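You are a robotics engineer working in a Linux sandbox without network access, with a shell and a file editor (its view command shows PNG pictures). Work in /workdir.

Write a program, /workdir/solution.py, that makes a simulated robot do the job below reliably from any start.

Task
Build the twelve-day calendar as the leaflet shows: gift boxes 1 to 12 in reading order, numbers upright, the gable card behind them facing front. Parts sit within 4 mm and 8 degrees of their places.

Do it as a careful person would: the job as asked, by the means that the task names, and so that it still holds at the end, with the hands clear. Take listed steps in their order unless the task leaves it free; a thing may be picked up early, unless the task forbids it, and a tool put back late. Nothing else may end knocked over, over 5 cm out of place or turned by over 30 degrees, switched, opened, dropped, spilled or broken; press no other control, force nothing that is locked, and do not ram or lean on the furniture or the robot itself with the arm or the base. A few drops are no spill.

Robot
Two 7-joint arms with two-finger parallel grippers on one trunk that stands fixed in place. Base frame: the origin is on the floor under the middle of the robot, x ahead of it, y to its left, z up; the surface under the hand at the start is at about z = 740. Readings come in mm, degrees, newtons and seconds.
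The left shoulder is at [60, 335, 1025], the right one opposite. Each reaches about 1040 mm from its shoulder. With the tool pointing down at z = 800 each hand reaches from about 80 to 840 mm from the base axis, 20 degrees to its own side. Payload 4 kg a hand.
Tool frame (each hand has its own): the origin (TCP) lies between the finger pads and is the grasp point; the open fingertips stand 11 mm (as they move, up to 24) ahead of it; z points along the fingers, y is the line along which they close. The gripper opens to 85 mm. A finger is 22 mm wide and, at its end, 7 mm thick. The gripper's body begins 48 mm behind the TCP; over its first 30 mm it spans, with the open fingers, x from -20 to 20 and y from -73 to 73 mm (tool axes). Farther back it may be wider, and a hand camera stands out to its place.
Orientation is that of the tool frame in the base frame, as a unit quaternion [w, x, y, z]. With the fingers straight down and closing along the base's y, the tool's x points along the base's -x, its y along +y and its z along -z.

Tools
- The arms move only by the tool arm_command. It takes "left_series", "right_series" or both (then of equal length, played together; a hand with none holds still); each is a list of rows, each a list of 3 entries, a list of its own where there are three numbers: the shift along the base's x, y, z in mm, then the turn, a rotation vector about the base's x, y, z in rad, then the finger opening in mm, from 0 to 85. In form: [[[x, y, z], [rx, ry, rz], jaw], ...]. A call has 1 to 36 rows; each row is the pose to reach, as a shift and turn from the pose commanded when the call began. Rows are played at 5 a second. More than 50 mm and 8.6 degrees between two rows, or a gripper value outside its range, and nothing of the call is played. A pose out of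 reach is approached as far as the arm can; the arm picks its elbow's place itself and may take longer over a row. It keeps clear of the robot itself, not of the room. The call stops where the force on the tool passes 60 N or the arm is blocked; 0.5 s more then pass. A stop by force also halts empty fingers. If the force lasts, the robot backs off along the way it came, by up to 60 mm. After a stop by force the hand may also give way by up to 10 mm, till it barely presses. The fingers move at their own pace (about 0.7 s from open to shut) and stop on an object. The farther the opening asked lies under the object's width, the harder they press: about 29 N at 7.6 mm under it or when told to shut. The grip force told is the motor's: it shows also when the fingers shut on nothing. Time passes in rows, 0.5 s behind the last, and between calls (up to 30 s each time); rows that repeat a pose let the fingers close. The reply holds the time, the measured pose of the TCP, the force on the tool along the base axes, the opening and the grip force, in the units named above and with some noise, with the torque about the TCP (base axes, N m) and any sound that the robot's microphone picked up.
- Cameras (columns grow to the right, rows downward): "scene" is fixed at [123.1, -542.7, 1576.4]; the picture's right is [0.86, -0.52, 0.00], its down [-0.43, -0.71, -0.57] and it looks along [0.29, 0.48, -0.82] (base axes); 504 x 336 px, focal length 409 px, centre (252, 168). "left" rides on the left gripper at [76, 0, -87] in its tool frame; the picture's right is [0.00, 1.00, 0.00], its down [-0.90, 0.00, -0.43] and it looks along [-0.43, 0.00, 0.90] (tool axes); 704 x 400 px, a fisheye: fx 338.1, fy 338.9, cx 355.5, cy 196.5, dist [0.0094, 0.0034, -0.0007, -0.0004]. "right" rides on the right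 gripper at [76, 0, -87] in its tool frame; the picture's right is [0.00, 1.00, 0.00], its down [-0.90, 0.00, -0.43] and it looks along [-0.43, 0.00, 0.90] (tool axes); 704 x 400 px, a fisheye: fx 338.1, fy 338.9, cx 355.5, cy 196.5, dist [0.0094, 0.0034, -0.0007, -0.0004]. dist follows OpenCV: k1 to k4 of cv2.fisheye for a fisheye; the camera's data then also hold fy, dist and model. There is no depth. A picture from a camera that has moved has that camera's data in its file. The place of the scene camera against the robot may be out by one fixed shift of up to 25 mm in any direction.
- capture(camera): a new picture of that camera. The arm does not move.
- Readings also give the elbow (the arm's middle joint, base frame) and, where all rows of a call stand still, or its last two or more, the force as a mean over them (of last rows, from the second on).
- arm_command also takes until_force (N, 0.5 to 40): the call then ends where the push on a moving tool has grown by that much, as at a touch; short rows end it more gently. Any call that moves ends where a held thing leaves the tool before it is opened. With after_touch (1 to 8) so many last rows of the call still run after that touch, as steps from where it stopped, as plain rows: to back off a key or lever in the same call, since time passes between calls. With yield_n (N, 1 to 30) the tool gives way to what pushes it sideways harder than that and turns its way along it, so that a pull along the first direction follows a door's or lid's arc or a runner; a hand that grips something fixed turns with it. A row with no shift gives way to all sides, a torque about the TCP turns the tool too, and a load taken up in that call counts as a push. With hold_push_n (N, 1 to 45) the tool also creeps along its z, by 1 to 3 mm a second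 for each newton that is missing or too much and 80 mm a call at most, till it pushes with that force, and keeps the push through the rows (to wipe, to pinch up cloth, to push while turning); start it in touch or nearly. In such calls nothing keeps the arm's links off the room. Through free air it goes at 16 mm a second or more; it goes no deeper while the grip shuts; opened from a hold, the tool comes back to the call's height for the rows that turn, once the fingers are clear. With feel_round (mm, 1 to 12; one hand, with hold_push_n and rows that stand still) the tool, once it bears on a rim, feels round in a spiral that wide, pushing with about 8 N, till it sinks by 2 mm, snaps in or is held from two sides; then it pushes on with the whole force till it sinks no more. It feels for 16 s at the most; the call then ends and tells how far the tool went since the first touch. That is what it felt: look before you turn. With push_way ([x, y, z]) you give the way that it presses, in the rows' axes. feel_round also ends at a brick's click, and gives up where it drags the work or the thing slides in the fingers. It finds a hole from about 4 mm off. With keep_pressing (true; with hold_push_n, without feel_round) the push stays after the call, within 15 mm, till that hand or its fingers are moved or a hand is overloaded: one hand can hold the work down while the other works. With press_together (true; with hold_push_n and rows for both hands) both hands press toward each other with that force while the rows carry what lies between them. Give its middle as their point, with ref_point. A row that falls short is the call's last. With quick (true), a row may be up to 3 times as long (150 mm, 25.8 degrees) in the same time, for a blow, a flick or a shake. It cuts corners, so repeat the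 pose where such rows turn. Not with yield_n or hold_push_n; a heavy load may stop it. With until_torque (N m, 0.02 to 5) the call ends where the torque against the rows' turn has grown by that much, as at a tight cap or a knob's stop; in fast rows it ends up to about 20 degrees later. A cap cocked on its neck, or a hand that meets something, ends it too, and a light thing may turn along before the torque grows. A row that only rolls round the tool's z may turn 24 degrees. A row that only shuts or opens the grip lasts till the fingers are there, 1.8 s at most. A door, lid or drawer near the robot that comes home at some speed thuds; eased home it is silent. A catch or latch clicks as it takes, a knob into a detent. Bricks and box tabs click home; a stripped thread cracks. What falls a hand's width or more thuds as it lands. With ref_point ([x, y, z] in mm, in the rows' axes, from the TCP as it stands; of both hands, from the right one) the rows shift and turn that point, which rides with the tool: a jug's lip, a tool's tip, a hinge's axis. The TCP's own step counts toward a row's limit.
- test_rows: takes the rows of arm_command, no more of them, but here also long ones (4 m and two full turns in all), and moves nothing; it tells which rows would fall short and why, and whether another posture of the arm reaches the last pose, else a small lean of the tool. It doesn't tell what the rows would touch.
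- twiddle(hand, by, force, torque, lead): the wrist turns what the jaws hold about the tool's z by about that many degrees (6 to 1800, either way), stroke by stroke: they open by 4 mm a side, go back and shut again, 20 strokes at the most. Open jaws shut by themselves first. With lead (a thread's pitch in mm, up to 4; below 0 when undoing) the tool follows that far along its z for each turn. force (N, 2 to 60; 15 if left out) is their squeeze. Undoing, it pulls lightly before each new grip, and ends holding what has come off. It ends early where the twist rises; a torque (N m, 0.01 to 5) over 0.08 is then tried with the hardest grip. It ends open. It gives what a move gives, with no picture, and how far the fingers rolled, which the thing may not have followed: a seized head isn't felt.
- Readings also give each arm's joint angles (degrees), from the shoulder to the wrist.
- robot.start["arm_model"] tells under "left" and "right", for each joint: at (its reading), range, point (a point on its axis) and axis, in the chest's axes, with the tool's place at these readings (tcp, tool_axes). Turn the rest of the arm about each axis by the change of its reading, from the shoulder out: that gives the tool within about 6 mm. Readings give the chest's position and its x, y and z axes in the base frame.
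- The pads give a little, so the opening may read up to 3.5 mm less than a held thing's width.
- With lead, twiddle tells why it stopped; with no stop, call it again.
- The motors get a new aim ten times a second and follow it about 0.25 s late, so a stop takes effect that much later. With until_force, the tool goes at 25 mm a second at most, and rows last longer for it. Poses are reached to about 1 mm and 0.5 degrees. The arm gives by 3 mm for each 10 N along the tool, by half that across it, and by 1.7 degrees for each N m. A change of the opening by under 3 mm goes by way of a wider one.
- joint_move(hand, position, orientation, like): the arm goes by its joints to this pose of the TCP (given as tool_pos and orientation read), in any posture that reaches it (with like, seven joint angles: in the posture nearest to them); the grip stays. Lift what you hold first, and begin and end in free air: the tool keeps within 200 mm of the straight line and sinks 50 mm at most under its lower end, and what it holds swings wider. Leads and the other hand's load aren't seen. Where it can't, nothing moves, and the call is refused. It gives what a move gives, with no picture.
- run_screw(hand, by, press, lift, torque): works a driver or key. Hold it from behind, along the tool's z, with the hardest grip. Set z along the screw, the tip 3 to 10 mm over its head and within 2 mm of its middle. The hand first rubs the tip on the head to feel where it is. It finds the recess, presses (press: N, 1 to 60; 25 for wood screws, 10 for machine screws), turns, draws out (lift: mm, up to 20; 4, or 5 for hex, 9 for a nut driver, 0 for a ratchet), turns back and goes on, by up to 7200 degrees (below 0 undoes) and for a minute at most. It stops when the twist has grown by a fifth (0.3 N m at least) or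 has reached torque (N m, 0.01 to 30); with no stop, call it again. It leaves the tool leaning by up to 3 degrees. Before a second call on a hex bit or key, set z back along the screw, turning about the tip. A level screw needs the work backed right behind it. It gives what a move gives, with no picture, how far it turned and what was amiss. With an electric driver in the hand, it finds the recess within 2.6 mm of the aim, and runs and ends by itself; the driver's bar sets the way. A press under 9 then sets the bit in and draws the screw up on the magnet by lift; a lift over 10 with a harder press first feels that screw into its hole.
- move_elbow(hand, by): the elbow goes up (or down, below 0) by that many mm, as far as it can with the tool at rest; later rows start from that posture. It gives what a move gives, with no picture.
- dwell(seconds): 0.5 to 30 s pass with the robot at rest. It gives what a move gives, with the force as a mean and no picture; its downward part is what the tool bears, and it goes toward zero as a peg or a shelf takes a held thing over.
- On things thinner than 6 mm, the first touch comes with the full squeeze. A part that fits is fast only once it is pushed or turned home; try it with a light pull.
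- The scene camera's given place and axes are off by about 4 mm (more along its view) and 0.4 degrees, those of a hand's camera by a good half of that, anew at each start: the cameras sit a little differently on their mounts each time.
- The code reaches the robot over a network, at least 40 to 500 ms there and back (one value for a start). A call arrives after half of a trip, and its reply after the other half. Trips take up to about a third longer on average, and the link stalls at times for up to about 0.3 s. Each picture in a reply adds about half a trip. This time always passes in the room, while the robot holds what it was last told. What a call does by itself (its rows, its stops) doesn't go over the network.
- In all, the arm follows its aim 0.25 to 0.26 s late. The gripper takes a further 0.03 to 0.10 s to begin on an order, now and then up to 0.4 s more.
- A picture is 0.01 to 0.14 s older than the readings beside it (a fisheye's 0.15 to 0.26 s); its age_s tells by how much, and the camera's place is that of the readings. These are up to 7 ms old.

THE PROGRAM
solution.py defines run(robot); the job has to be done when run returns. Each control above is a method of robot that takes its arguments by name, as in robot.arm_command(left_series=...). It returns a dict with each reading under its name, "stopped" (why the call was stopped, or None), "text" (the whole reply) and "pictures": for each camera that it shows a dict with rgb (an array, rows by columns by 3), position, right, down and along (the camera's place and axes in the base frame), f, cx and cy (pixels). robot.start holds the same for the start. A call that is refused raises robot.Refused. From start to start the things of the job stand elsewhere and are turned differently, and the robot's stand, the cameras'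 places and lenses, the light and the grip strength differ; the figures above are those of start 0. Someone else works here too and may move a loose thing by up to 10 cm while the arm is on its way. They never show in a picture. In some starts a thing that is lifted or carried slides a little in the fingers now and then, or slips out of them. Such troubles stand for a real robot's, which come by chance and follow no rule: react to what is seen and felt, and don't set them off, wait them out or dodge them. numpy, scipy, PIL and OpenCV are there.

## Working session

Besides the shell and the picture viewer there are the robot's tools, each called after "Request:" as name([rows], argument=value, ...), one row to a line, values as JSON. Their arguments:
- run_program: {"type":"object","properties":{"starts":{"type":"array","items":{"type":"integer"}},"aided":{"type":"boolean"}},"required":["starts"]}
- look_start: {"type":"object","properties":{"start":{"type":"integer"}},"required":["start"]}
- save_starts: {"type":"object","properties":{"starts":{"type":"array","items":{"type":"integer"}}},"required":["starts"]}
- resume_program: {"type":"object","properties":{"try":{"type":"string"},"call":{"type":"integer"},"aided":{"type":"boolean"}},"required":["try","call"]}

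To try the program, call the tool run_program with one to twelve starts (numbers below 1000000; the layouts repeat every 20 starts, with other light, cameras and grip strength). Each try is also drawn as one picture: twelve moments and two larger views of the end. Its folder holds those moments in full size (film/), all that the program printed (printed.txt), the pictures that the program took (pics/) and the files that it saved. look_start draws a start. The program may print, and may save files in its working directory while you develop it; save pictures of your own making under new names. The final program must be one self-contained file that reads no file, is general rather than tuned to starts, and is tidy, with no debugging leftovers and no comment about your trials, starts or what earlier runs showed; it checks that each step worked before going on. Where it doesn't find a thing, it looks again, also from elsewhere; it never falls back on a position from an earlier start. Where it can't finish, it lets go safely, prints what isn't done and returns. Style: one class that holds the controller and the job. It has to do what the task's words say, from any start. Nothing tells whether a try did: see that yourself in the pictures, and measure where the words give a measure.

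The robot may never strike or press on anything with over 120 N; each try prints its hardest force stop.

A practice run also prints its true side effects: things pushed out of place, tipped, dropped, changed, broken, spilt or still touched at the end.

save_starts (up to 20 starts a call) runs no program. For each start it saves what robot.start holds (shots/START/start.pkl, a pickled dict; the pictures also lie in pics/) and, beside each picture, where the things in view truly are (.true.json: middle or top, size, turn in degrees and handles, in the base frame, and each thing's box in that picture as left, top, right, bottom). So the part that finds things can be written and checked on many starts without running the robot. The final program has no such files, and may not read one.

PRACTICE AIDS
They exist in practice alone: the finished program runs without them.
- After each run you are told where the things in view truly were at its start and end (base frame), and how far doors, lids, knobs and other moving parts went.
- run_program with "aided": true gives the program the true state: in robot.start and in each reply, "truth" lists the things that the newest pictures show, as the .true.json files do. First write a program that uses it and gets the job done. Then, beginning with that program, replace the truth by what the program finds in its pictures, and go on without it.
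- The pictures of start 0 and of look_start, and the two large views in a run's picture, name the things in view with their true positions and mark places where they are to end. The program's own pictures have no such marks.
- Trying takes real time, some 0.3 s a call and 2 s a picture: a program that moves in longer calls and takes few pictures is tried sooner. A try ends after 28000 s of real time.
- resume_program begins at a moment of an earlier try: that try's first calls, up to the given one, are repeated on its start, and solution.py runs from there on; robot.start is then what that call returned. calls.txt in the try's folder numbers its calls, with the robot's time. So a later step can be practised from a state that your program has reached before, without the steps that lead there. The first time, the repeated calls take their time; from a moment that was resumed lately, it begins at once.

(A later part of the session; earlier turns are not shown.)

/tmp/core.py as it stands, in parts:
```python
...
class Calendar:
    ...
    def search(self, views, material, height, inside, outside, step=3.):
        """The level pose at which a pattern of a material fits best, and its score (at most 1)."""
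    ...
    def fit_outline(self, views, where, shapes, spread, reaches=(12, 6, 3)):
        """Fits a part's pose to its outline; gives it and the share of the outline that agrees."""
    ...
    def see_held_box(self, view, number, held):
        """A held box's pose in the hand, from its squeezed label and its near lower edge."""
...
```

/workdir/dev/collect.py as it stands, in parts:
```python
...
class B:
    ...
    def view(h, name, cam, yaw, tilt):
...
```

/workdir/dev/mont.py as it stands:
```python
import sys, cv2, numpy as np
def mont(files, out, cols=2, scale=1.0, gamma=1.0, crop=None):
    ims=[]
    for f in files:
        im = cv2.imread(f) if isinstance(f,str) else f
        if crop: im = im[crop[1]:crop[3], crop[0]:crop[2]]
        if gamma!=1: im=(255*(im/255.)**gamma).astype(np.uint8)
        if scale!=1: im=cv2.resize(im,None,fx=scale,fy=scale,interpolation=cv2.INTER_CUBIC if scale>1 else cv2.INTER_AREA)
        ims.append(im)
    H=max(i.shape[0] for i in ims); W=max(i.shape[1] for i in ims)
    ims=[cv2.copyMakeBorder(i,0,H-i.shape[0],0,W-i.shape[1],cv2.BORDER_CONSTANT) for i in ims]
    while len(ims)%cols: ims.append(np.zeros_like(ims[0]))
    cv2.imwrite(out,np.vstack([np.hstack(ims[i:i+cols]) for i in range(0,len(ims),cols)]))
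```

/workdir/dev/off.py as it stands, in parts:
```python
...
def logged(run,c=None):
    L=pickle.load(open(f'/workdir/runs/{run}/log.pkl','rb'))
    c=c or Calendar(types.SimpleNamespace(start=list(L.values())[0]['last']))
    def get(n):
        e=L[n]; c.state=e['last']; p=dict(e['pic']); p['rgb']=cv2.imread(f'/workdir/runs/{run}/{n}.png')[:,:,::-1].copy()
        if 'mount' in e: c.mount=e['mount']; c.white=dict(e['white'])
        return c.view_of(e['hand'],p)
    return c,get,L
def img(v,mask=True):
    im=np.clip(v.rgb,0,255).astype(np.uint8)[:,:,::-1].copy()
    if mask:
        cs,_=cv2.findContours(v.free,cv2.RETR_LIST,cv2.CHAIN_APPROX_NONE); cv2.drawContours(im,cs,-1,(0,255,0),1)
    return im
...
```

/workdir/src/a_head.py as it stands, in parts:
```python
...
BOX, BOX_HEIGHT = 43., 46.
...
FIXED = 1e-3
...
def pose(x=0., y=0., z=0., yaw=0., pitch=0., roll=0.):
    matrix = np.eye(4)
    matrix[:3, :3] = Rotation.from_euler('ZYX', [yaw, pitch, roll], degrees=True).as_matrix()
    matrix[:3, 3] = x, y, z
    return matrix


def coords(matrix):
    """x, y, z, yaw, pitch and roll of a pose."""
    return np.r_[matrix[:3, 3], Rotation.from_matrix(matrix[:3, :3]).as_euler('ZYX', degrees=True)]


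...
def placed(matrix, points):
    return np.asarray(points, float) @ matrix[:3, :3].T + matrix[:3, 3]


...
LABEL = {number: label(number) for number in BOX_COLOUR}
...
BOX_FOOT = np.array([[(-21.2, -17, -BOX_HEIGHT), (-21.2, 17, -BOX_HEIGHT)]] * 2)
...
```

```bash
cd /workdir; cat > dev/odd.py <<'E'
import re,sys,glob
def nums(s): return [float(x) for x in re.findall(r'-?\d+\.?\d*',s)]
for r in sys.argv[1:]:
    print('==',r.split('/')[-1],end=' ')
    L=open(r+'/out.txt').read().split('\n'); print(L[-2]); rad=0
    for l in L:
        show=False
        if re.search(r'!!|search_|overlook|level_plate|free_spot|FAILED|NONE|Error|      L |right_box|recover|hand_over',l): show=True
        if 'UNSEEN' in l: show=False
        m=re.search(r'spiral \((.*?)\) \[(.*?)\].*100T \[(.*?)\] ?(STOP)?',l)
        if m and (m[4] or abs(nums(m[3])[1])>12): show=True
        m=re.search(r'lower (\w+) \((.*?)\) (\S+)',l)
        if m:
            h=float(m[3]); b=nums(m[2])[0]
            if m[1]=='press' and abs(h)>1.8 or m[1]=='put_plate' and abs(h)>2 or m[1]=='enter_cell' and h>max(b,0)+2.2: show=True
        m=re.search(r'fit_outline (\w+) \[(.*?)\] (\S+)',l)
        if m:
            o=nums(m[2]); sh=float(m[3])
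            if m[1]=='track_frame' and max(map(abs,o[:2]))>3.5: show=True
            if m[1]=='see_held_box' and (sh<.8 or max(map(abs,o))>2.8): show=True
            if m[1]=='aim_plate' and (sh<.5 or max(map(abs,o))>2.8): show=True
            if m[1]=='measure_racked' and (sh<.45 or max(map(abs,o))>3): show=True
            if m[1]=='find_rack' and .35<sh<.6: show=True
        m=re.search(r'T held (.*) in hand \[(.*?)\].*tilt (\d+)',l)
        if m and int(m[3])>2: show=True
        if re.search(r'inspect \(.+\)',l): show=True
        if show: print('  ',re.sub(r' +',' ',l).replace('; the commanded pose is now the measured one','')[:170])
E
python3 dev/odd.py runs/013_*
```

```text
== 013_start0 real time 1094 s
== 013_start1 real time 1135 s
   #115 239s search_box 1
   #118 242s free_spot 1
   #226 416s fit_outline see_held_box [2.5 -0.4 3.5 -1.0 -2.5 0.7] 0.98
   #286 514s pick_box 10 left [180.0 0.0] [490.3 182.5 792.0 -4.8 0.0 0.0] NONE
   #289 517s pick_box 10 left [180.0 0.0] [509.9 199.1 792.0 -4.3 0.0 0.0] NONE
   #354 620s lower press (-5 9) -2.42
== 013_start12 real time 1130 s
   #125 258s fit_outline see_held_box [-0.1 0.5 2.1 0.1 -0.1 3.7] 1.00
   #284 520s pick_box 11 right [0.0 0.0] [532.7 -92.4 792.0 -93.7 0.0 0.0] NONE
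   #287 523s pick_box 11 right [0.0 0.0] [490.6 -82.5 792.0 -95.3 0.0 0.0] NONE
   #333 598s lower put_plate (-5 10) 6.10
   #334 603s spiral (6.10 -3 1) [-0.1 0.4 6.2 0.1 0.2 0.3] F [0.1 -1.8 12.1] 100T [-19.5 47.8 -16.0] 
== 013_start13 real time 1116 s
   #139 286s pick_box 2 right [0.0 0.0] [385.2 -304.0 792.0 -91.4 0.0 0.0] NONE
   #142 288s pick_box 2 right [0.0 0.0] [355.7 -312.6 792.0 -90.3 0.0 0.0] NONE
   #170 334s lower enter_cell (-2.00 4) 3.89
== 013_start14 real time 1036 s
   #64 130s fit_outline measure_racked [1.3 1.9 0.0 -0.2 0.0 0.0] 0.44
== 013_start15 real time 1159 s
   #128 282s lower enter_cell (-2.00 4) 2.31
== 013_start16 real time 1256 s
   #92 213s lower put_plate (-5 10) 2.10
   #115 263s search_box 1
   #213 451s fit_outline see_held_box [2.4 -0.5 3.5 -1.2 -2.5 0.8] 1.00
    !! #228 arm_command stopped in row 9 (right hand): the held thing left the tool [[317.1, 472.7, 1029.8], [660.6, -127.4, 871.0]]
   #229 479s search_box 7
   #288 583s fit_outline see_held_box [1.7 0.0 2.5 -0.1 -3.0 -0.3] 1.01
   #327 660s track_frame FAILED confirm_box
== 013_start17 real time 1137 s
== 013_start18 real time 683 s
   #36 85s T held long divider in hand [24.4 -0.5 -29.2] in frame [0.8 18.1 65.0] yaw -0.00 tilt 4 frame err [0.3 -0.5 0.2]
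   #38 96s lower put_plate (-5 10) 2.80
   #100 235s fit_outline measure_racked [-0.4 -0.3 0.0 0.4 0.0 0.0] 0.43
   #144 333s lower enter_cell (-2.00 4) 24.47
   #148 336s T held gift box in hand [-0.7 0.5 -35.4] in frame [-29.5 44.2 92.0] yaw -0.00 tilt 4 frame err [0.6 -0.2 0.1]
   #148 336s fit_outline see_held_box [0.2 -0.0 -0.4 0.0 -0.4 -0.1] 0.66
   #148 336s fit_outline see_held_box [1.1 0.1 -1.7 -1.2 -1.8 -0.7] 0.71
   #148 336s fit_outline see_held_box [0.2 0.1 -0.7 0.6 -1.6 -1.5] 0.66
   #148 336s fit_outline see_held_box [0.5 0.7 -0.8 -3.5 2.7 -1.2] 0.34
   #148 336s fit_outline see_held_box [0.8 0.2 -0.8 -3.1 1.6 -4.4] 0.53
   #148 336s fit_outline see_held_box [0.4 2.3 -2.7 7.2 -1.1 -1.4] 0.35
   #151 345s lower enter_cell (-2.00 4) 24.48
   #155 349s T held gift box in hand [-0.9 0.0 -34.7] in frame [-28.6 43.0 93.0] yaw -0.00 tilt 5 frame err [0.6 -0.6 -0.0]
   #155 349s fit_outline see_held_box [0.0 -0.0 -0.0 0.1 -0.1 -0.0] 0.71
   #155 349s fit_outline see_held_box [-0.1 -0.0 0.2 0.2 0.0 0.1] 0.73
   #155 349s fit_outline see_held_box [0.3 0.1 -0.9 -0.5 -1.9 -1.1] 0.71
   #155 349s fit_outline see_held_box [-2.0 -0.3 3.8 2.4 2.6 -0.0] 0.79
   #155 349s fit_outline see_held_box [0.3 0.2 -0.0 -2.9 1.9 -4.7] 0.53
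   #155 349s fit_outline see_held_box [-1.3 0.7 2.5 2.6 0.7 -5.3] 0.47
   #157 356s spiral (33.00 24.00 2.50) [-1.5 0.6 30.1 -0.1 0.0 -0.1] F [0.2 -0.2 0.1] 100T [1.8 -1.3 3.0] STOP
   #160 359s T held gift box in hand [0.5 -0.0 -40.5] in frame [-28.6 43.0 87.0] yaw -0.00 tilt 3 frame err [0.3 -0.5 -0.0]
   #162 365s spiral (33.00 24.00 3) [-0.6 1.8 26.8 -0.1 -0.3 0.3] F [0.6 -0.3 -0.2] 100T [-1.6 -3.8 2.0] STOP
   #169 378s lower enter_cell (-2.00 4) 25.85
== 013_start19 real time 1175 s
   #294 577s L ((gable card (613.00 234.00 812.00) -91.00 5))
   #297 582s L ((gable card (613.00 234.00 812.00) -91.00 5))
   #310 604s L ((gable card (613.00 234.00 812.00) -91.00 5))
   #314 612s L ((gable card (613.00 234.00 812.00) -91.00 5))
== 013_start2 real time 1265 s
   #115 262s search_box 1
   #118 266s free_spot 1
   #209 445s lower enter_cell (-2.00 4) 2.52
    !! #260 arm_command stopped in row 7 (right hand): the held thing left the tool [[318.6, 470.5, 1029.8], [615.7, -56.6, 868.7]]
   #261 530s search_box 8
== 013_start3 real time 1364 s
   #123 311s pick_box 1 right [180.0 0.0] [635.6 -324.6 792.0 -97.5 0.0 0.0] NONE
   #126 314s pick_box 1 right [180.0 0.0] [655.6 -346.9 792.0 -94.8 0.0 0.0] NONE
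    !! #166 arm_command stopped in row 8 (right hand): the held thing left the tool [[320.8, 470.5, 1031.1], [457.8, -79.0, 870.1]]
   #167 406s search_box 3
   #345 803s lower put_plate (-5 10) 3.10
```

```bash
cd /workdir; grep -n '' runs/013_start18/out.txt | sed -n '/set_box 2/,/#149/p' | cut -c1-200 | grep -v 'see_held'; grep -B12 -m1 'L ((gable' runs/013_start19/out.txt | cut -c1-180; cd dev; python3 - <<'E'
from off import *
ims=[]
for run,n in (('013_start18','p141'),('013_start18','p148'),('013_start18','p160'),('013_start19','p294')):
    c,get,L=logged(run); ims.append(img(get(n),False))
mont(ims,'/workdir/view/m.png',2,1,.8)
E
```

```text
58:#132 306s set_box 2
59:#138 319s   pick_box 2 right [0.0 0.0] [446.7 -357.1 792.0 -89.0 0.0 0.0] [-0.6 0.0 -12.0 0.0 0.0 0.0]
60:#141 324s       T held gift box in hand [-0.2 -0.1 -35.0] in frame [-23.7 42.2 89.0] yaw 1.00 tilt 0 frame err [0.6 -0.5 -0.1]
62:#141 324s   fit_outline track_frame [0.1 0.3 0.0 0.2 0.0 0.0] 1.01
63:#143 331s   spiral (33.00 24.00 1.20) [0.3 -0.4 24.6 0.1 0.1 0.0] F [-0.0 -0.2 2.1] 100T [-0.7 2.1 1.0] 
64:#144 333s   lower enter_cell (-2.00 4) 24.47
65:#148 336s       T held gift box in hand [-0.7 0.5 -35.4] in frame [-29.5 44.2 92.0] yaw -0.00 tilt 4 frame err [0.6 -0.2 0.1]
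72:#148 336s   fit_outline track_frame [-0.1 -0.3 0.0 -0.1 0.0 0.0] 0.96
73:#150 344s   spiral (33.00 24.00 2) [-0.2 -0.8 24.5 0.2 -0.1 -0.0] F [0.9 -0.8 2.7] 100T [-8.3 5.4 -1.0] 
74:#151 345s   lower enter_cell (-2.00 4) 24.48
75:#155 349s       T held gift box in hand [-0.9 0.0 -34.7] in frame [-28.6 43.0 93.0] yaw -0.00 tilt 5 frame err [0.6 -0.6 -0.0]
82:#155 349s   fit_outline track_frame [-0.2 0.0 0.0 -0.0 0.0 0.0] 0.96
83:#157 356s   spiral (33.00 24.00 2.50) [-1.5 0.6 30.1 -0.1 0.0 -0.1] F [0.2 -0.2 0.1] 100T [1.8 -1.3 3.0] STOP
84:#160 359s       T held gift box in hand [0.5 -0.0 -40.5] in frame [-28.6 43.0 87.0] yaw -0.00 tilt 3 frame err [0.3 -0.5 -0.0]
86:#160 359s   fit_outline track_frame [0.3 0.1 0.0 0.0 0.0 0.0] 1.00
87:#162 365s   spiral (33.00 24.00 3) [-0.6 1.8 26.8 -0.1 -0.3 0.3] F [0.6 -0.3 -0.2] 100T [-1.6 -3.8 2.0] STOP
88:#166 369s       T held gift box in hand [0.4 -0.3 -40.1] in frame [-26.5 43.7 91.0] yaw 1.00 tilt 2 frame err [0.6 -0.4 0.0]
90:#166 369s   fit_outline track_frame [-0.8 -0.1 0.0 0.2 0.0 0.0] 0.96
91:#168 377s   spiral (33.00 24.00 3) [-0.1 -1.2 25.5 0.1 0.2 -0.1] F [0.7 -1.3 3.7] 100T [-0.2 5.1 4.0] 
92:#169 378s   lower enter_cell (-2.00 4) 25.85
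93:#174 392s   lower let_go (-3 5) 5.50
94:real time 683 s
#271 539s   fit_outline track_frame [0.1 -0.4 0.0 0.0 0.0 0.0] 0.99
#273 546s   spiral (33.00 24.00 1.20) [0.3 1.0 24.1 -0.1 0.4 0.2] F [0.4 -0.4 -0.2] 100T [2.0 -2.0 2.0] 
#274 548s   lower enter_cell (14.75 4) 14.19
#278 552s   fit_outline track_frame [-0.0 0.2 0.0 -0.0 0.0 0.0] 1.04
#278 552s   fit_outline see_box_at [-0.2 -0.5 0.0 -1.6 0.0 0.0] 1.00
#278 552s set_box 11
#284 561s   pick_box 11 right [-90.0 0.0] [522.3 -194.6 792.0 -89.9 0.0 0.0] [-0.4 0.0 -10.0 90.0 0.0 0.0]
#287 564s       T held long divider in hand [-26.2 -26.0 -101.1] in frame [0.5 -30.0 21.0] yaw 0.00 tilt 0 frame err [0.1 -0.4 0.7]
#287 564s   fit_outline see_held_box [0.0 -0.3 -0.4 0.0 -0.0 -0.3] 1.00
#287 564s   fit_outline track_frame [0.2 -0.2 0.0 0.0 0.0 0.0] 0.98
#289 571s   spiral (33.00 24.00 1.20) [-1.1 -1.1 24.2 -0.3 0.3 0.0] F [0.1 0.0 -0.3] 100T [1.0 -1.0 1.0] 
#290 573s   lower enter_cell (15.59 4) 15.85
#294 577s       L ((gable card (613.00 234.00 812.00) -91.00 5))
```

View /workdir/view/m.png

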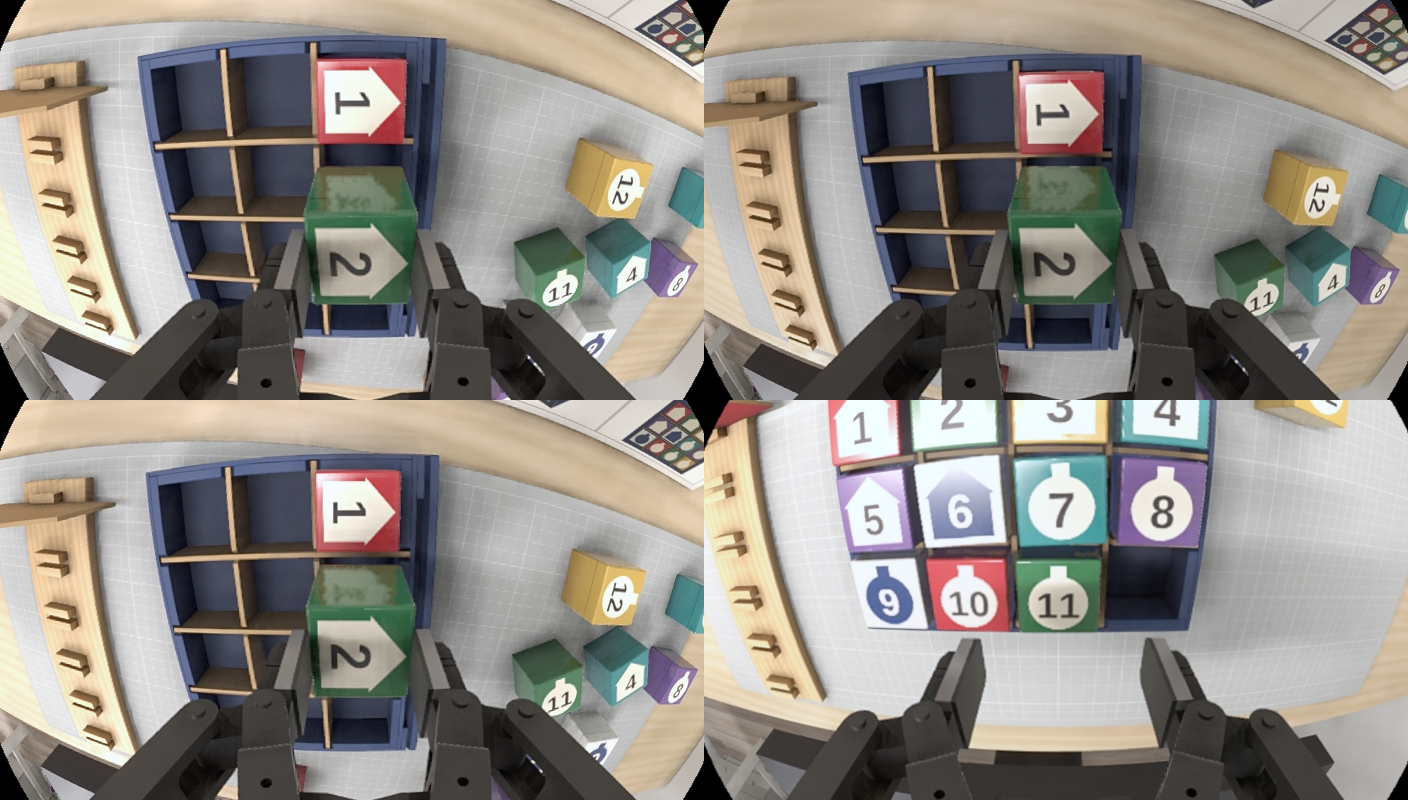

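```bash
cd /workdir; sed -n 61p runs/013_start18/out.txt; cat > dev/t17.py <<'E'
from off import *
import re
rows=[]
for run in sorted(glob.glob('/workdir/runs/013_*')):
    L=open(run+'/out.txt').read().split('\n')
    for i,l in enumerate(L):
        m=re.search(r'see_held_box \[(.*?)\] (\S+)',l)
        if m and 'see_held' not in L[i-1]:
            o=[float(x) for x in m[1].split()]; rows.append(o+[float(m[2])])
r=np.array(rows); print(len(r)); print(r.mean(0),r.std(0)); print(np.percentile(np.abs(r),[50,90,99],axis=0))
E
cd dev; python3 t17.py; cat t11.py; python3 - <<'E'
from off import *
c,get,L=logged('013_start18')
for n in ('p141','p148','p155','p160','p166'):
    v=get(n); t=[t for t in L[n]['truth'] if t['name']=='gift box'][1]; print(n,coords(v.tool),t['centre'],t['yaw'],t['tilt'])
E
```

```text
#141 324s   fit_outline see_held_box [0.5 0.0 -0.7 -0.2 -0.8 -0.2] 0.91
141
[-0.01 -0.02  0.19  0.08  0.04  0.04  0.99] [0.46 0.37 0.83 0.27 0.69 0.66 0.04]
[[0.1  0.   0.5  0.1  0.2  0.2  1.  ]
 [0.6  0.7  1.2  0.4  1.   1.1  1.01]
 [2.12 1.1  3.1  0.92 2.5  1.78 1.02]]
from off import *
import re
Calendar.note=lambda s,*a: None
def cases(run):
    out=[]; n=None
    for l in open(f'/workdir/runs/{run}/out.txt'):
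        m=re.match(r'#\d+ \d+s box (\d+) (left|right) \[(\S+) (\S+)\]',l)
        if m: n=int(m[1]); turn=float(m[3]); lean=float(m[4])
        m=re.match(r'#(\d+) \d+s held',l)
        if m and n and not (out and out[-1][0]=='p%03d'%int(m[1])): out.append(('p%03d'%int(m[1]),n,turn,lean))
    return out
C={'009_start0':[(p,n+1,t,0) for n,(p,t) in enumerate([('p142',270),('p157',0),('p176',180),('p192',0),('p210',270),('p227',0),('p243',0),('p260',0),('p274',270)])]}
for r in sys.argv[1:]: C[r]=cases(r)
if __name__=='__main__':
  for run in C:
    c,get,L=logged(run)
    for p,n,turn,lean in C[run]:
        v=get(p); t=[x for x in L[p]['truth'] if np.linalg.norm(np.array(x['centre'])-v.tool[:3,3])<45]
        if not t: continue
        t=t[0]; tool=c.hand_pose(v.hand)
        true=placed(np.linalg.inv(tool),t['centre'])
        held=pose(*true)@np.linalg.inv(pose(0,0,0,turn,lean))@pose(z=23)
        g=c.state[v.hand+'_grip_width']
        sq=1+np.abs(held[1,:3])*(g/BOX-1)
        S=SimpleNamespace(edges=LABEL[n].edges*sq,material=LABEL[n].material)
        foot=SimpleNamespace(edges=placed(pose(yaw=turn),[[(-21.2,-17,-46),(-21.2,17,-46)]]*2),material=None)
        w0=v.tool@held; o=''
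        for ex in ((),(foot,)):
            w,sh=c.fit_outline([v],w0,S,(5,5,5,3,3,3),(6,3,2),ex)
            e=offset(w0@pose(yaw=turn),w@pose(yaw=turn)); b=placed(np.linalg.inv(w0@pose(yaw=turn)),placed(w,(0,0,-46)))
            o+=' | x %4.1f y %4.1f z %4.1f pitch %4.1f roll %4.1f bottom %4.1f %4.1f sh %.2f'%(e[0],e[1],e[2],e[4],e[5],b[0],b[1],sh)
        print(run[4:],n,v.hand[0],int(lean),g,t['tilt'],o)
p141 [ 569.8   -26.3   870.   -170.94    0.13   -0.22] [570.0, -26.0, 835.0] -170.0 0
p148 [ 572.6   -27.    873.2  -171.27    4.36    0.1 ] [576.0, -27.0, 838.0] -171.0 4
p155 [ 571.5   -26.5   873.5  -171.16    4.37   -0.01] [575.0, -26.0, 839.0] -171.0 5
p160 [ 572.5   -26.6   873.4  -171.4     4.39   -0.25] [575.0, -26.0, 833.0] -171.0 3
p166 [ 570.9   -27.8   877.   -170.37    3.7    -0.26] [573.0, -27.0, 837.0] -170.0 2
```

```bash
cd /workdir/dev; cat > t18.py <<'E'
from off import *
import re,os
def cases():
    out=[]
    for run in sorted(os.path.basename(x) for x in glob.glob('/workdir/runs/01[3-9]_*')+glob.glob('/workdir/runs/0[2-9]?_*')):
        if not os.path.exists(f'/workdir/runs/{run}/log.pkl'): continue
        cur=None; seen=set()
        for l in open(f'/workdir/runs/{run}/out.txt'):
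            m=re.search(r'pick_box (\d+) \w+ \[.*?\] \[.*?\] \[(.*?)\]',l)
            if m: cur=(int(m[1]),pose(*[float(x) for x in m[2].split()]))
            m=re.match(r'#(\d+) \d+s +(fit_outline )?see_held_box',l)
            if m and cur and m[1] not in seen and cur[0]<=9: seen.add(m[1]); out.append((run,'p%03d'%int(m[1]),*cur))
    return out
def load():
    D=[]; last=None
    for run,p,n,held in cases():
        if run!=last: c,get,L=logged(run); last=run
        v=get(p); t=[x for x in L[p]['truth'] or [] if x['name']=='gift box' and np.linalg.norm(np.array(x['centre'])-v.tool[:3,3])<50]
        if t: D.append((run,p,n,held,v,t[0],c,c.state))
    return D
def evaluate(D,f,show=1.6):
    E=[]
    for run,p,n,held,v,t,c,st in D:
        c.state=st; h=f(c,v,n,held); w=v.tool@h
        R=v.tool[:3,:3]; true=np.array(t['centre'])
        e=(placed(w,(0,0,-23))-true)@R; dp=coords(h@np.linalg.inv(held))[4]
        b=e[0]-23*np.radians(dp)
        E.append([*e,dp,b])
        if abs(b)>show or abs(e[2])>2.5: print('   ',run,p,n,np.array(E[-1]),'tilt',t['tilt'],'prior dz %.1f'%((placed(v.tool@held,(0,0,-23))-true)@R)[2])
    E=np.array(E); print(len(E),'mean',E.mean(0),'sd',E.std(0),'max',np.abs(E).max(0))
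def new(spread,foot_on=True,reach=(8,4,2)):
    def f(self,view,number,held):
        turn=pose(yaw=90*round(coords(np.linalg.inv(held))[3]/90))
        squeeze=[1,np.clip(self.state[view.hand+'_grip_width']/BOX,.96,1),1]
        lid=SimpleNamespace(edges=placed(turn.T,LABEL[number].edges)*squeeze,material=LABEL[number].material)
        foot=SimpleNamespace(edges=BOX_FOOT,material=None)
        for dz in (0,-6,-12):
            where,share=self.fit_outline([view],view.tool@pose(z=dz)@held@turn,[lid],(3,1,4,.4,FIXED,FIXED),(10,5,3))
            if foot_on: where,share=self.fit_outline([view],where,[lid,foot],spread,reach)
            if share>.7: return np.linalg.inv(view.tool)@where@turn.T
        print('fail',share)
        return held
    return f
if __name__=='__main__':
    D=load()
    print('prior'); evaluate(D,lambda c,v,n,h:h,9)
    print('old'); evaluate(D,lambda c,v,n,h:c.see_held_box(v,n,h),2.2)
    print('lid'); evaluate(D,new(None,False),2.2)
    print('lid+foot'); evaluate(D,new((2,1,2,.4,FIXED,FIXED),True,(4,2)),2.2)
    print('lid+foot+pitch'); evaluate(D,new((2,1,2,.4,.3,FIXED),True,(4,2)),2.2)
E
python3 t18.py
```

```text
prior
    013_start1 p159 2 [0.17 0.22 2.85 0.   0.17] tilt 1 prior dz 2.9
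    013_start12 p209 6 [ 0.32 -0.02  3.4   0.    0.32] tilt 0 prior dz 3.4
    013_start15 p125 1 [0.58 0.14 3.4  0.   0.58] tilt 0 prior dz 3.4
    013_start15 p258 9 [ 0.27 -0.26  2.6   0.    0.27] tilt 0 prior dz 2.6
    013_start18 p160 2 [-1.14  0.05  5.48  0.   -1.14] tilt 3 prior dz 5.5
    013_start18 p166 2 [-0.98  0.25  5.06  0.   -0.98] tilt 2 prior dz 5.1
    013_start2 p206 5 [1.28 0.09 3.61 0.   1.28] tilt 1 prior dz 3.6
    013_start3 p151 2 [-0.4  -0.11  5.6   0.   -0.4 ] tilt 0 prior dz 5.6
108 mean [ 0.27 -0.08  0.3   0.    0.27] sd [0.68 0.36 1.14 0.   0.68] max [1.8  0.86 5.6  0.   1.8 ]
old
    013_start15 p125 1 [-1.31 -0.14  2.59 -0.66 -1.04] tilt 0 prior dz 3.4
    013_start18 p141 2 [ 5.16 -0.27 -3.64 -4.48  6.96] tilt 0 prior dz 0.0
    013_start18 p155 2 [-5.12 -1.62  8.17 -7.62 -2.06] tilt 5 prior dz -0.3
    013_start18 p160 2 [ 2.65 -0.62 -1.28 -3.45  4.04] tilt 3 prior dz 5.5
    013_start18 p166 2 [ 3.8  -0.21 -3.12 -4.63  5.66] tilt 2 prior dz 5.1
108 mean [ 0.06  0.34  0.82 -0.32  0.19] sd [0.98 0.74 1.09 1.04 1.09] max [5.16 2.06 8.17 7.62 6.96]
lid
    013_start15 p125 1 [-1.93 -0.06  3.11  0.   -1.93] tilt 0 prior dz 3.4
    013_start2 p206 5 [-1.   -0.04  3.12  0.   -1.  ] tilt 1 prior dz 3.6
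108 mean [-0.14  0.33  0.97  0.   -0.14] sd [0.69 0.81 0.71 0.   0.69] max [1.93 2.07 3.12 0.   1.93]
lid+foot
108 mean [0.13 0.34 0.64 0.   0.13] sd [0.58 0.79 0.76 0.   0.58] max [1.47 2.08 2.25 0.   1.47]
lid+foot+pitch
108 mean [ 0.    0.33  0.85 -0.14  0.06] sd [0.52 0.82 0.58 0.35 0.53] max [1.25 2.08 2.49 1.26 1.19]
```

```bash
cd /workdir && wc -l src/*.py && cat src/a_head.py && cat mk.sh
```

```text
  180 src/a_head.py
  398 src/b_see.py
  156 src/c_move.py
  573 src/d_job.py
 1307 total
"""Builds the twelve-day calendar: dividers, numbered gift boxes, gable card.

Poses are 4x4 matrices in the base frame (mm, degrees). A hand's pose has z up along the
hand, the fingers closing along y and the camera on its -x side. A part's pose has x along
the reading direction and y toward the calendar's back. Its origin is the middle of the
underside (frame, dividers, card) or of the labelled top (boxes).
"""
import copy
from functools import partial
from itertools import product
from types import SimpleNamespace

import cv2
import numpy as np
from scipy.ndimage import gaussian_filter1d
from scipy.optimize import linear_sum_assignment
from scipy.spatial.transform import Rotation

# Robot.
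HANDS = ('left', 'right')
SHOULDER = {'left': np.array([60., 335., 1025.]), 'right': np.array([60., -335., 1025.])}
WRIST, ARM_REACH, WRIST_TURN = 310., 722., 160.
CAMERA = np.array([-75.6, 0., 87.1])
TOOL_DOWN = np.diag([-1., 1., -1.])
PARK = {'left': (320, 470, 1030, 180), 'right': (320, -380, 1030, 180)}
CRUISE = 900.
TIP_BY_OPENING = ([0, 20, 44, 56, 70, 85], [24., 23.8, 21.8, 19.9, 16.2, 10.8])

# Kit, as the leaflet shows it.
MAT_Z = 746.
FLOOR, RIM, FRAME_X, FRAME_Y = 6., 36., 105.5, 87.
PITCH, GRID_Y, CARD_SLOT_Y = 49., -6., 77.5
CELL, DEPTH = 46., RIM - FLOOR
BOX, BOX_HEIGHT = 43., 46.
BOX_GRIP, BOX_HOVER = 11., 60.
RACK_PITCH, RACK_BOARD = 50., 12.
RACK_ORDER = ('short', 'short', 'short', 'long', 'long', 'card')
CARD = RACK_ORDER.index('card')
PLATE_OUTLINE = {
    'long': [(100, 0), (102, 2), (102, 30)],
    'short': [(75, 0), (77, 2), (77, 30)],
    'card': [(78, 0), (80, 2), (80, 62), (0, 108)],
}
NAMES = {'long': 'long divider', 'short': 'short divider', 'card': 'gable card'}
BOX_COLOUR = dict(enumerate(
    'red green yellow teal purple white teal purple white red green yellow'.split(), 1))
HUE = {'red': 356., 'yellow': 42., 'green': 133., 'teal': 183., 'purple': 262.}
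HOUSE = [(0, 19.5), (17.8, 4.2), (15.6, 4.2), (15.6, -16.8), (-15.6, -16.8), (-15.6, 4.2),
         (-17.8, 4.2)]
BAUBLE = [(4, 18.2), *((15.5 * np.sin(a), 15.5 * np.cos(a) - 3) for a in np.linspace(.26, 6.023, 38)),
          (-4, 18.2)]
DIGIT_STROKES = {
    '0': [[0, 7, 3, 6, 4.3, 2, 4.3, -2, 3, -6, 0, -7, -3, -6, -4.3, -2, -4.3, 2, -3, 6, 0, 7]],
    '1': [[-4.3, 4, .3, 7, .3, -7], [-4.3, -7, 5, -7]],
    '2': [[-4.2, 4, -2.7, 6.3, 0, 7, 2.8, 6.3, 4, 3.7, 3, 1, -2.5, -3.7, -4.3, -7, 4.7, -7]],
    '3': [[-4.2, 4.3, -2.5, 6.5, 0, 7, 2.8, 6.3, 3.9, 3.8, 2.6, 1.2, -1, .3, 3, -.8, 4.3, -3.6,
           3, -6.3, 0, -7, -2.8, -6.4, -4.4, -4]],
    '4': [[2.6, -7.3, 2.6, 7, -4.8, -3.6, 5.2, -3.6]],
    '5': [[3.9, 7, -3.3, 7, -3.8, .3, 0, 2, 3, 1, 4.3, -2.4, 3, -6, 0, -7, -2.8, -6.4, -4.3, -4.3]],
    '6': [[3.8, 5, 2.3, 6.7, 0, 7, -2.9, 5.3, -4.1, 0, -3.2, -5, 0, -7, 3, -6, 4.3, -2.6, 3, .9,
           0, 1.9, -3.9, -.8]],
    '7': [[-4.5, 7, 4.3, 7, 1, 1.5, -.8, -3, -1.3, -7.3]],
    '8': [[0, .4, -3, 1.6, -3.9, 4, -2.7, 6.4, 0, 7.1, 2.7, 6.4, 3.9, 4, 3, 1.6, 0, .4, -3.2, -.9,
           -4.3, -3.5, -3, -6.3, 0, -7.1, 3, -6.3, 4.3, -3.5, 3.2, -.9, 0, .4]],
    '9': [[-3.8, -5, -2.3, -6.7, 0, -7, 2.9, -5.3, 4.1, 0, 3.2, 5, 0, 7, -3, 6, -4.3, 2.6, -3, -.9,
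           0, -1.9, 3.9, .8]],
}

# Spread of the expected pose for a fit: x, y, z, yaw, pitch, roll.
FIXED = 1e-3
ON_TABLE = (20, 20, FIXED, 10, FIXED, FIXED)


def pose(x=0., y=0., z=0., yaw=0., pitch=0., roll=0.):
    matrix = np.eye(4)
    matrix[:3, :3] = Rotation.from_euler('ZYX', [yaw, pitch, roll], degrees=True).as_matrix()
    matrix[:3, 3] = x, y, z
    return matrix


def coords(matrix):
    """x, y, z, yaw, pitch and roll of a pose."""
    return np.r_[matrix[:3, 3], Rotation.from_matrix(matrix[:3, :3]).as_euler('ZYX', degrees=True)]


def offset(base, other):
    """The coordinates of one pose in the axes of another."""
    return coords(np.linalg.inv(base) @ other)


def placed(matrix, points):
    return np.asarray(points, float) @ matrix[:3, :3].T + matrix[:3, 3]


def wrap(angle):
    return (angle + 180.) % 360. - 180.


def grid(xs, ys, zs=(0.,)):
    return np.array(list(product(xs, ys, zs)), float)


def solve(residual, spread, scale, start=None, steps=5):
    """Robust Gauss-Newton with a zero-mean prior; gives the solution and its residuals."""
    spread = np.array(spread, float)
    x = np.zeros(len(spread)) if start is None else start.copy()
    free = np.flatnonzero(spread > FIXED)
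    for _ in range(steps):
        r = residual(x)
        slope = np.stack([(residual(x + .1 * np.eye(len(x))[i]) - r) / .1 for i in free], 1)
        weighted = slope.T / (scale ** 2 + r ** 2)
        prior = 1 / spread[free] ** 2
        x[free] -= np.linalg.solve(weighted @ slope + np.diag(prior), weighted @ r + prior * x[free])
    return x, residual(x)


def apart(a, b):
    """The distance between the origins of two poses in the level plane."""
    return np.linalg.norm(a[:2, 3] - b[:2, 3])


def tilt(matrix):
    return np.degrees(np.arccos(np.clip(matrix[2, 2], -1, 1)))


def solid(corners, material):
    """A convex shape, seen by its silhouette."""
    return SimpleNamespace(corners=np.array(corners, float), edges=None, material=material)


def mirrored(outline, ys):
    return [(side * x, y, z) for x, z in outline for side in (-1, 1) for y in ys]


def label(number):
    """The house or bauble on a box's lid, as edges that run clockwise."""
    corners = np.pad(HOUSE if number <= 6 else BAUBLE, ((0, 0), (0, 1)))
    edges = np.stack([corners, np.roll(corners, -1, 0)], 1)
    edges = edges[np.linalg.norm(edges[:, 0] - edges[:, 1], axis=1) > 2.3]
    return SimpleNamespace(corners=corners, edges=edges,
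                           material='dark' if BOX_COLOUR[number] == 'white' else 'pale')


FRAME = solid(grid((-FRAME_X, FRAME_X), (-FRAME_Y, FRAME_Y), (0, RIM)), 'blue')
PLATE = {kind: solid(mirrored(outline, (-1.5, 1.5)), 'wood')
         for kind, outline in PLATE_OUTLINE.items()}
CARD_FACE = solid(mirrored(((78, 0), (80, 2), (80, 54), (0, 99.5)), (-1.5,)), 'red')
CARD_GABLE = SimpleNamespace(edges=np.array([[(-78, -1.5, 55.1), (0, -1.5, 99.5)],
                                             [(0, -1.5, 99.5), (78, -1.5, 55.1)]]), material='red')
LABEL = {number: label(number) for number in BOX_COLOUR}
CARD_PLACE = pose(0, CARD_SLOT_Y, FLOOR)
CARD_TOP = np.array([(x, 0, 108 - 46 * abs(x) / 80) for x in range(-80, 81, 10)])
BOX_CORNERS = grid((-BOX / 2, BOX / 2), (-BOX / 2, BOX / 2), (-BOX_HEIGHT, 0))
BOX_ABOVE_RIM = grid((-BOX / 2, BOX / 2), (-BOX / 2, BOX / 2), (DEPTH - BOX_HEIGHT, 0))
BOX_FOOT = np.array([[(-21.2, -17, -BOX_HEIGHT), (-21.2, 17, -BOX_HEIGHT)]] * 2)
LID_POINTS = grid(np.arange(-19.5, 20), np.arange(-19.5, 20))


class Calendar:
    """The controller of both arms and the job."""

    def __init__(self, robot):
        self.robot = robot
        self.state = robot.start
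        self.aim = {hand: self.hand_pose(hand) for hand in HANDS}
        self.jaw = {hand: 85. for hand in HANDS}
        self.mount = {hand: np.zeros(6) for hand in HANDS}
        self.white = {}
        self.labels = {number: self.draw_label(number) for number in BOX_COLOUR}
        self.label_bank = self.turned_labels()
        self.frame = None
        self.rack = None
        self.boxes = {}
        self.racked = list(range(len(RACK_ORDER)))
        self.seated = set()
        self.walls = {(0, 0), (0, 4), (1, 0), (1, 3)}
        self.load = None
        self.work_area = None
        self.active = None

#!/bin/bash
cd /workdir; cat src/*.py dev/harness.py > solution.py; python3 -m py_compile solution.py
```

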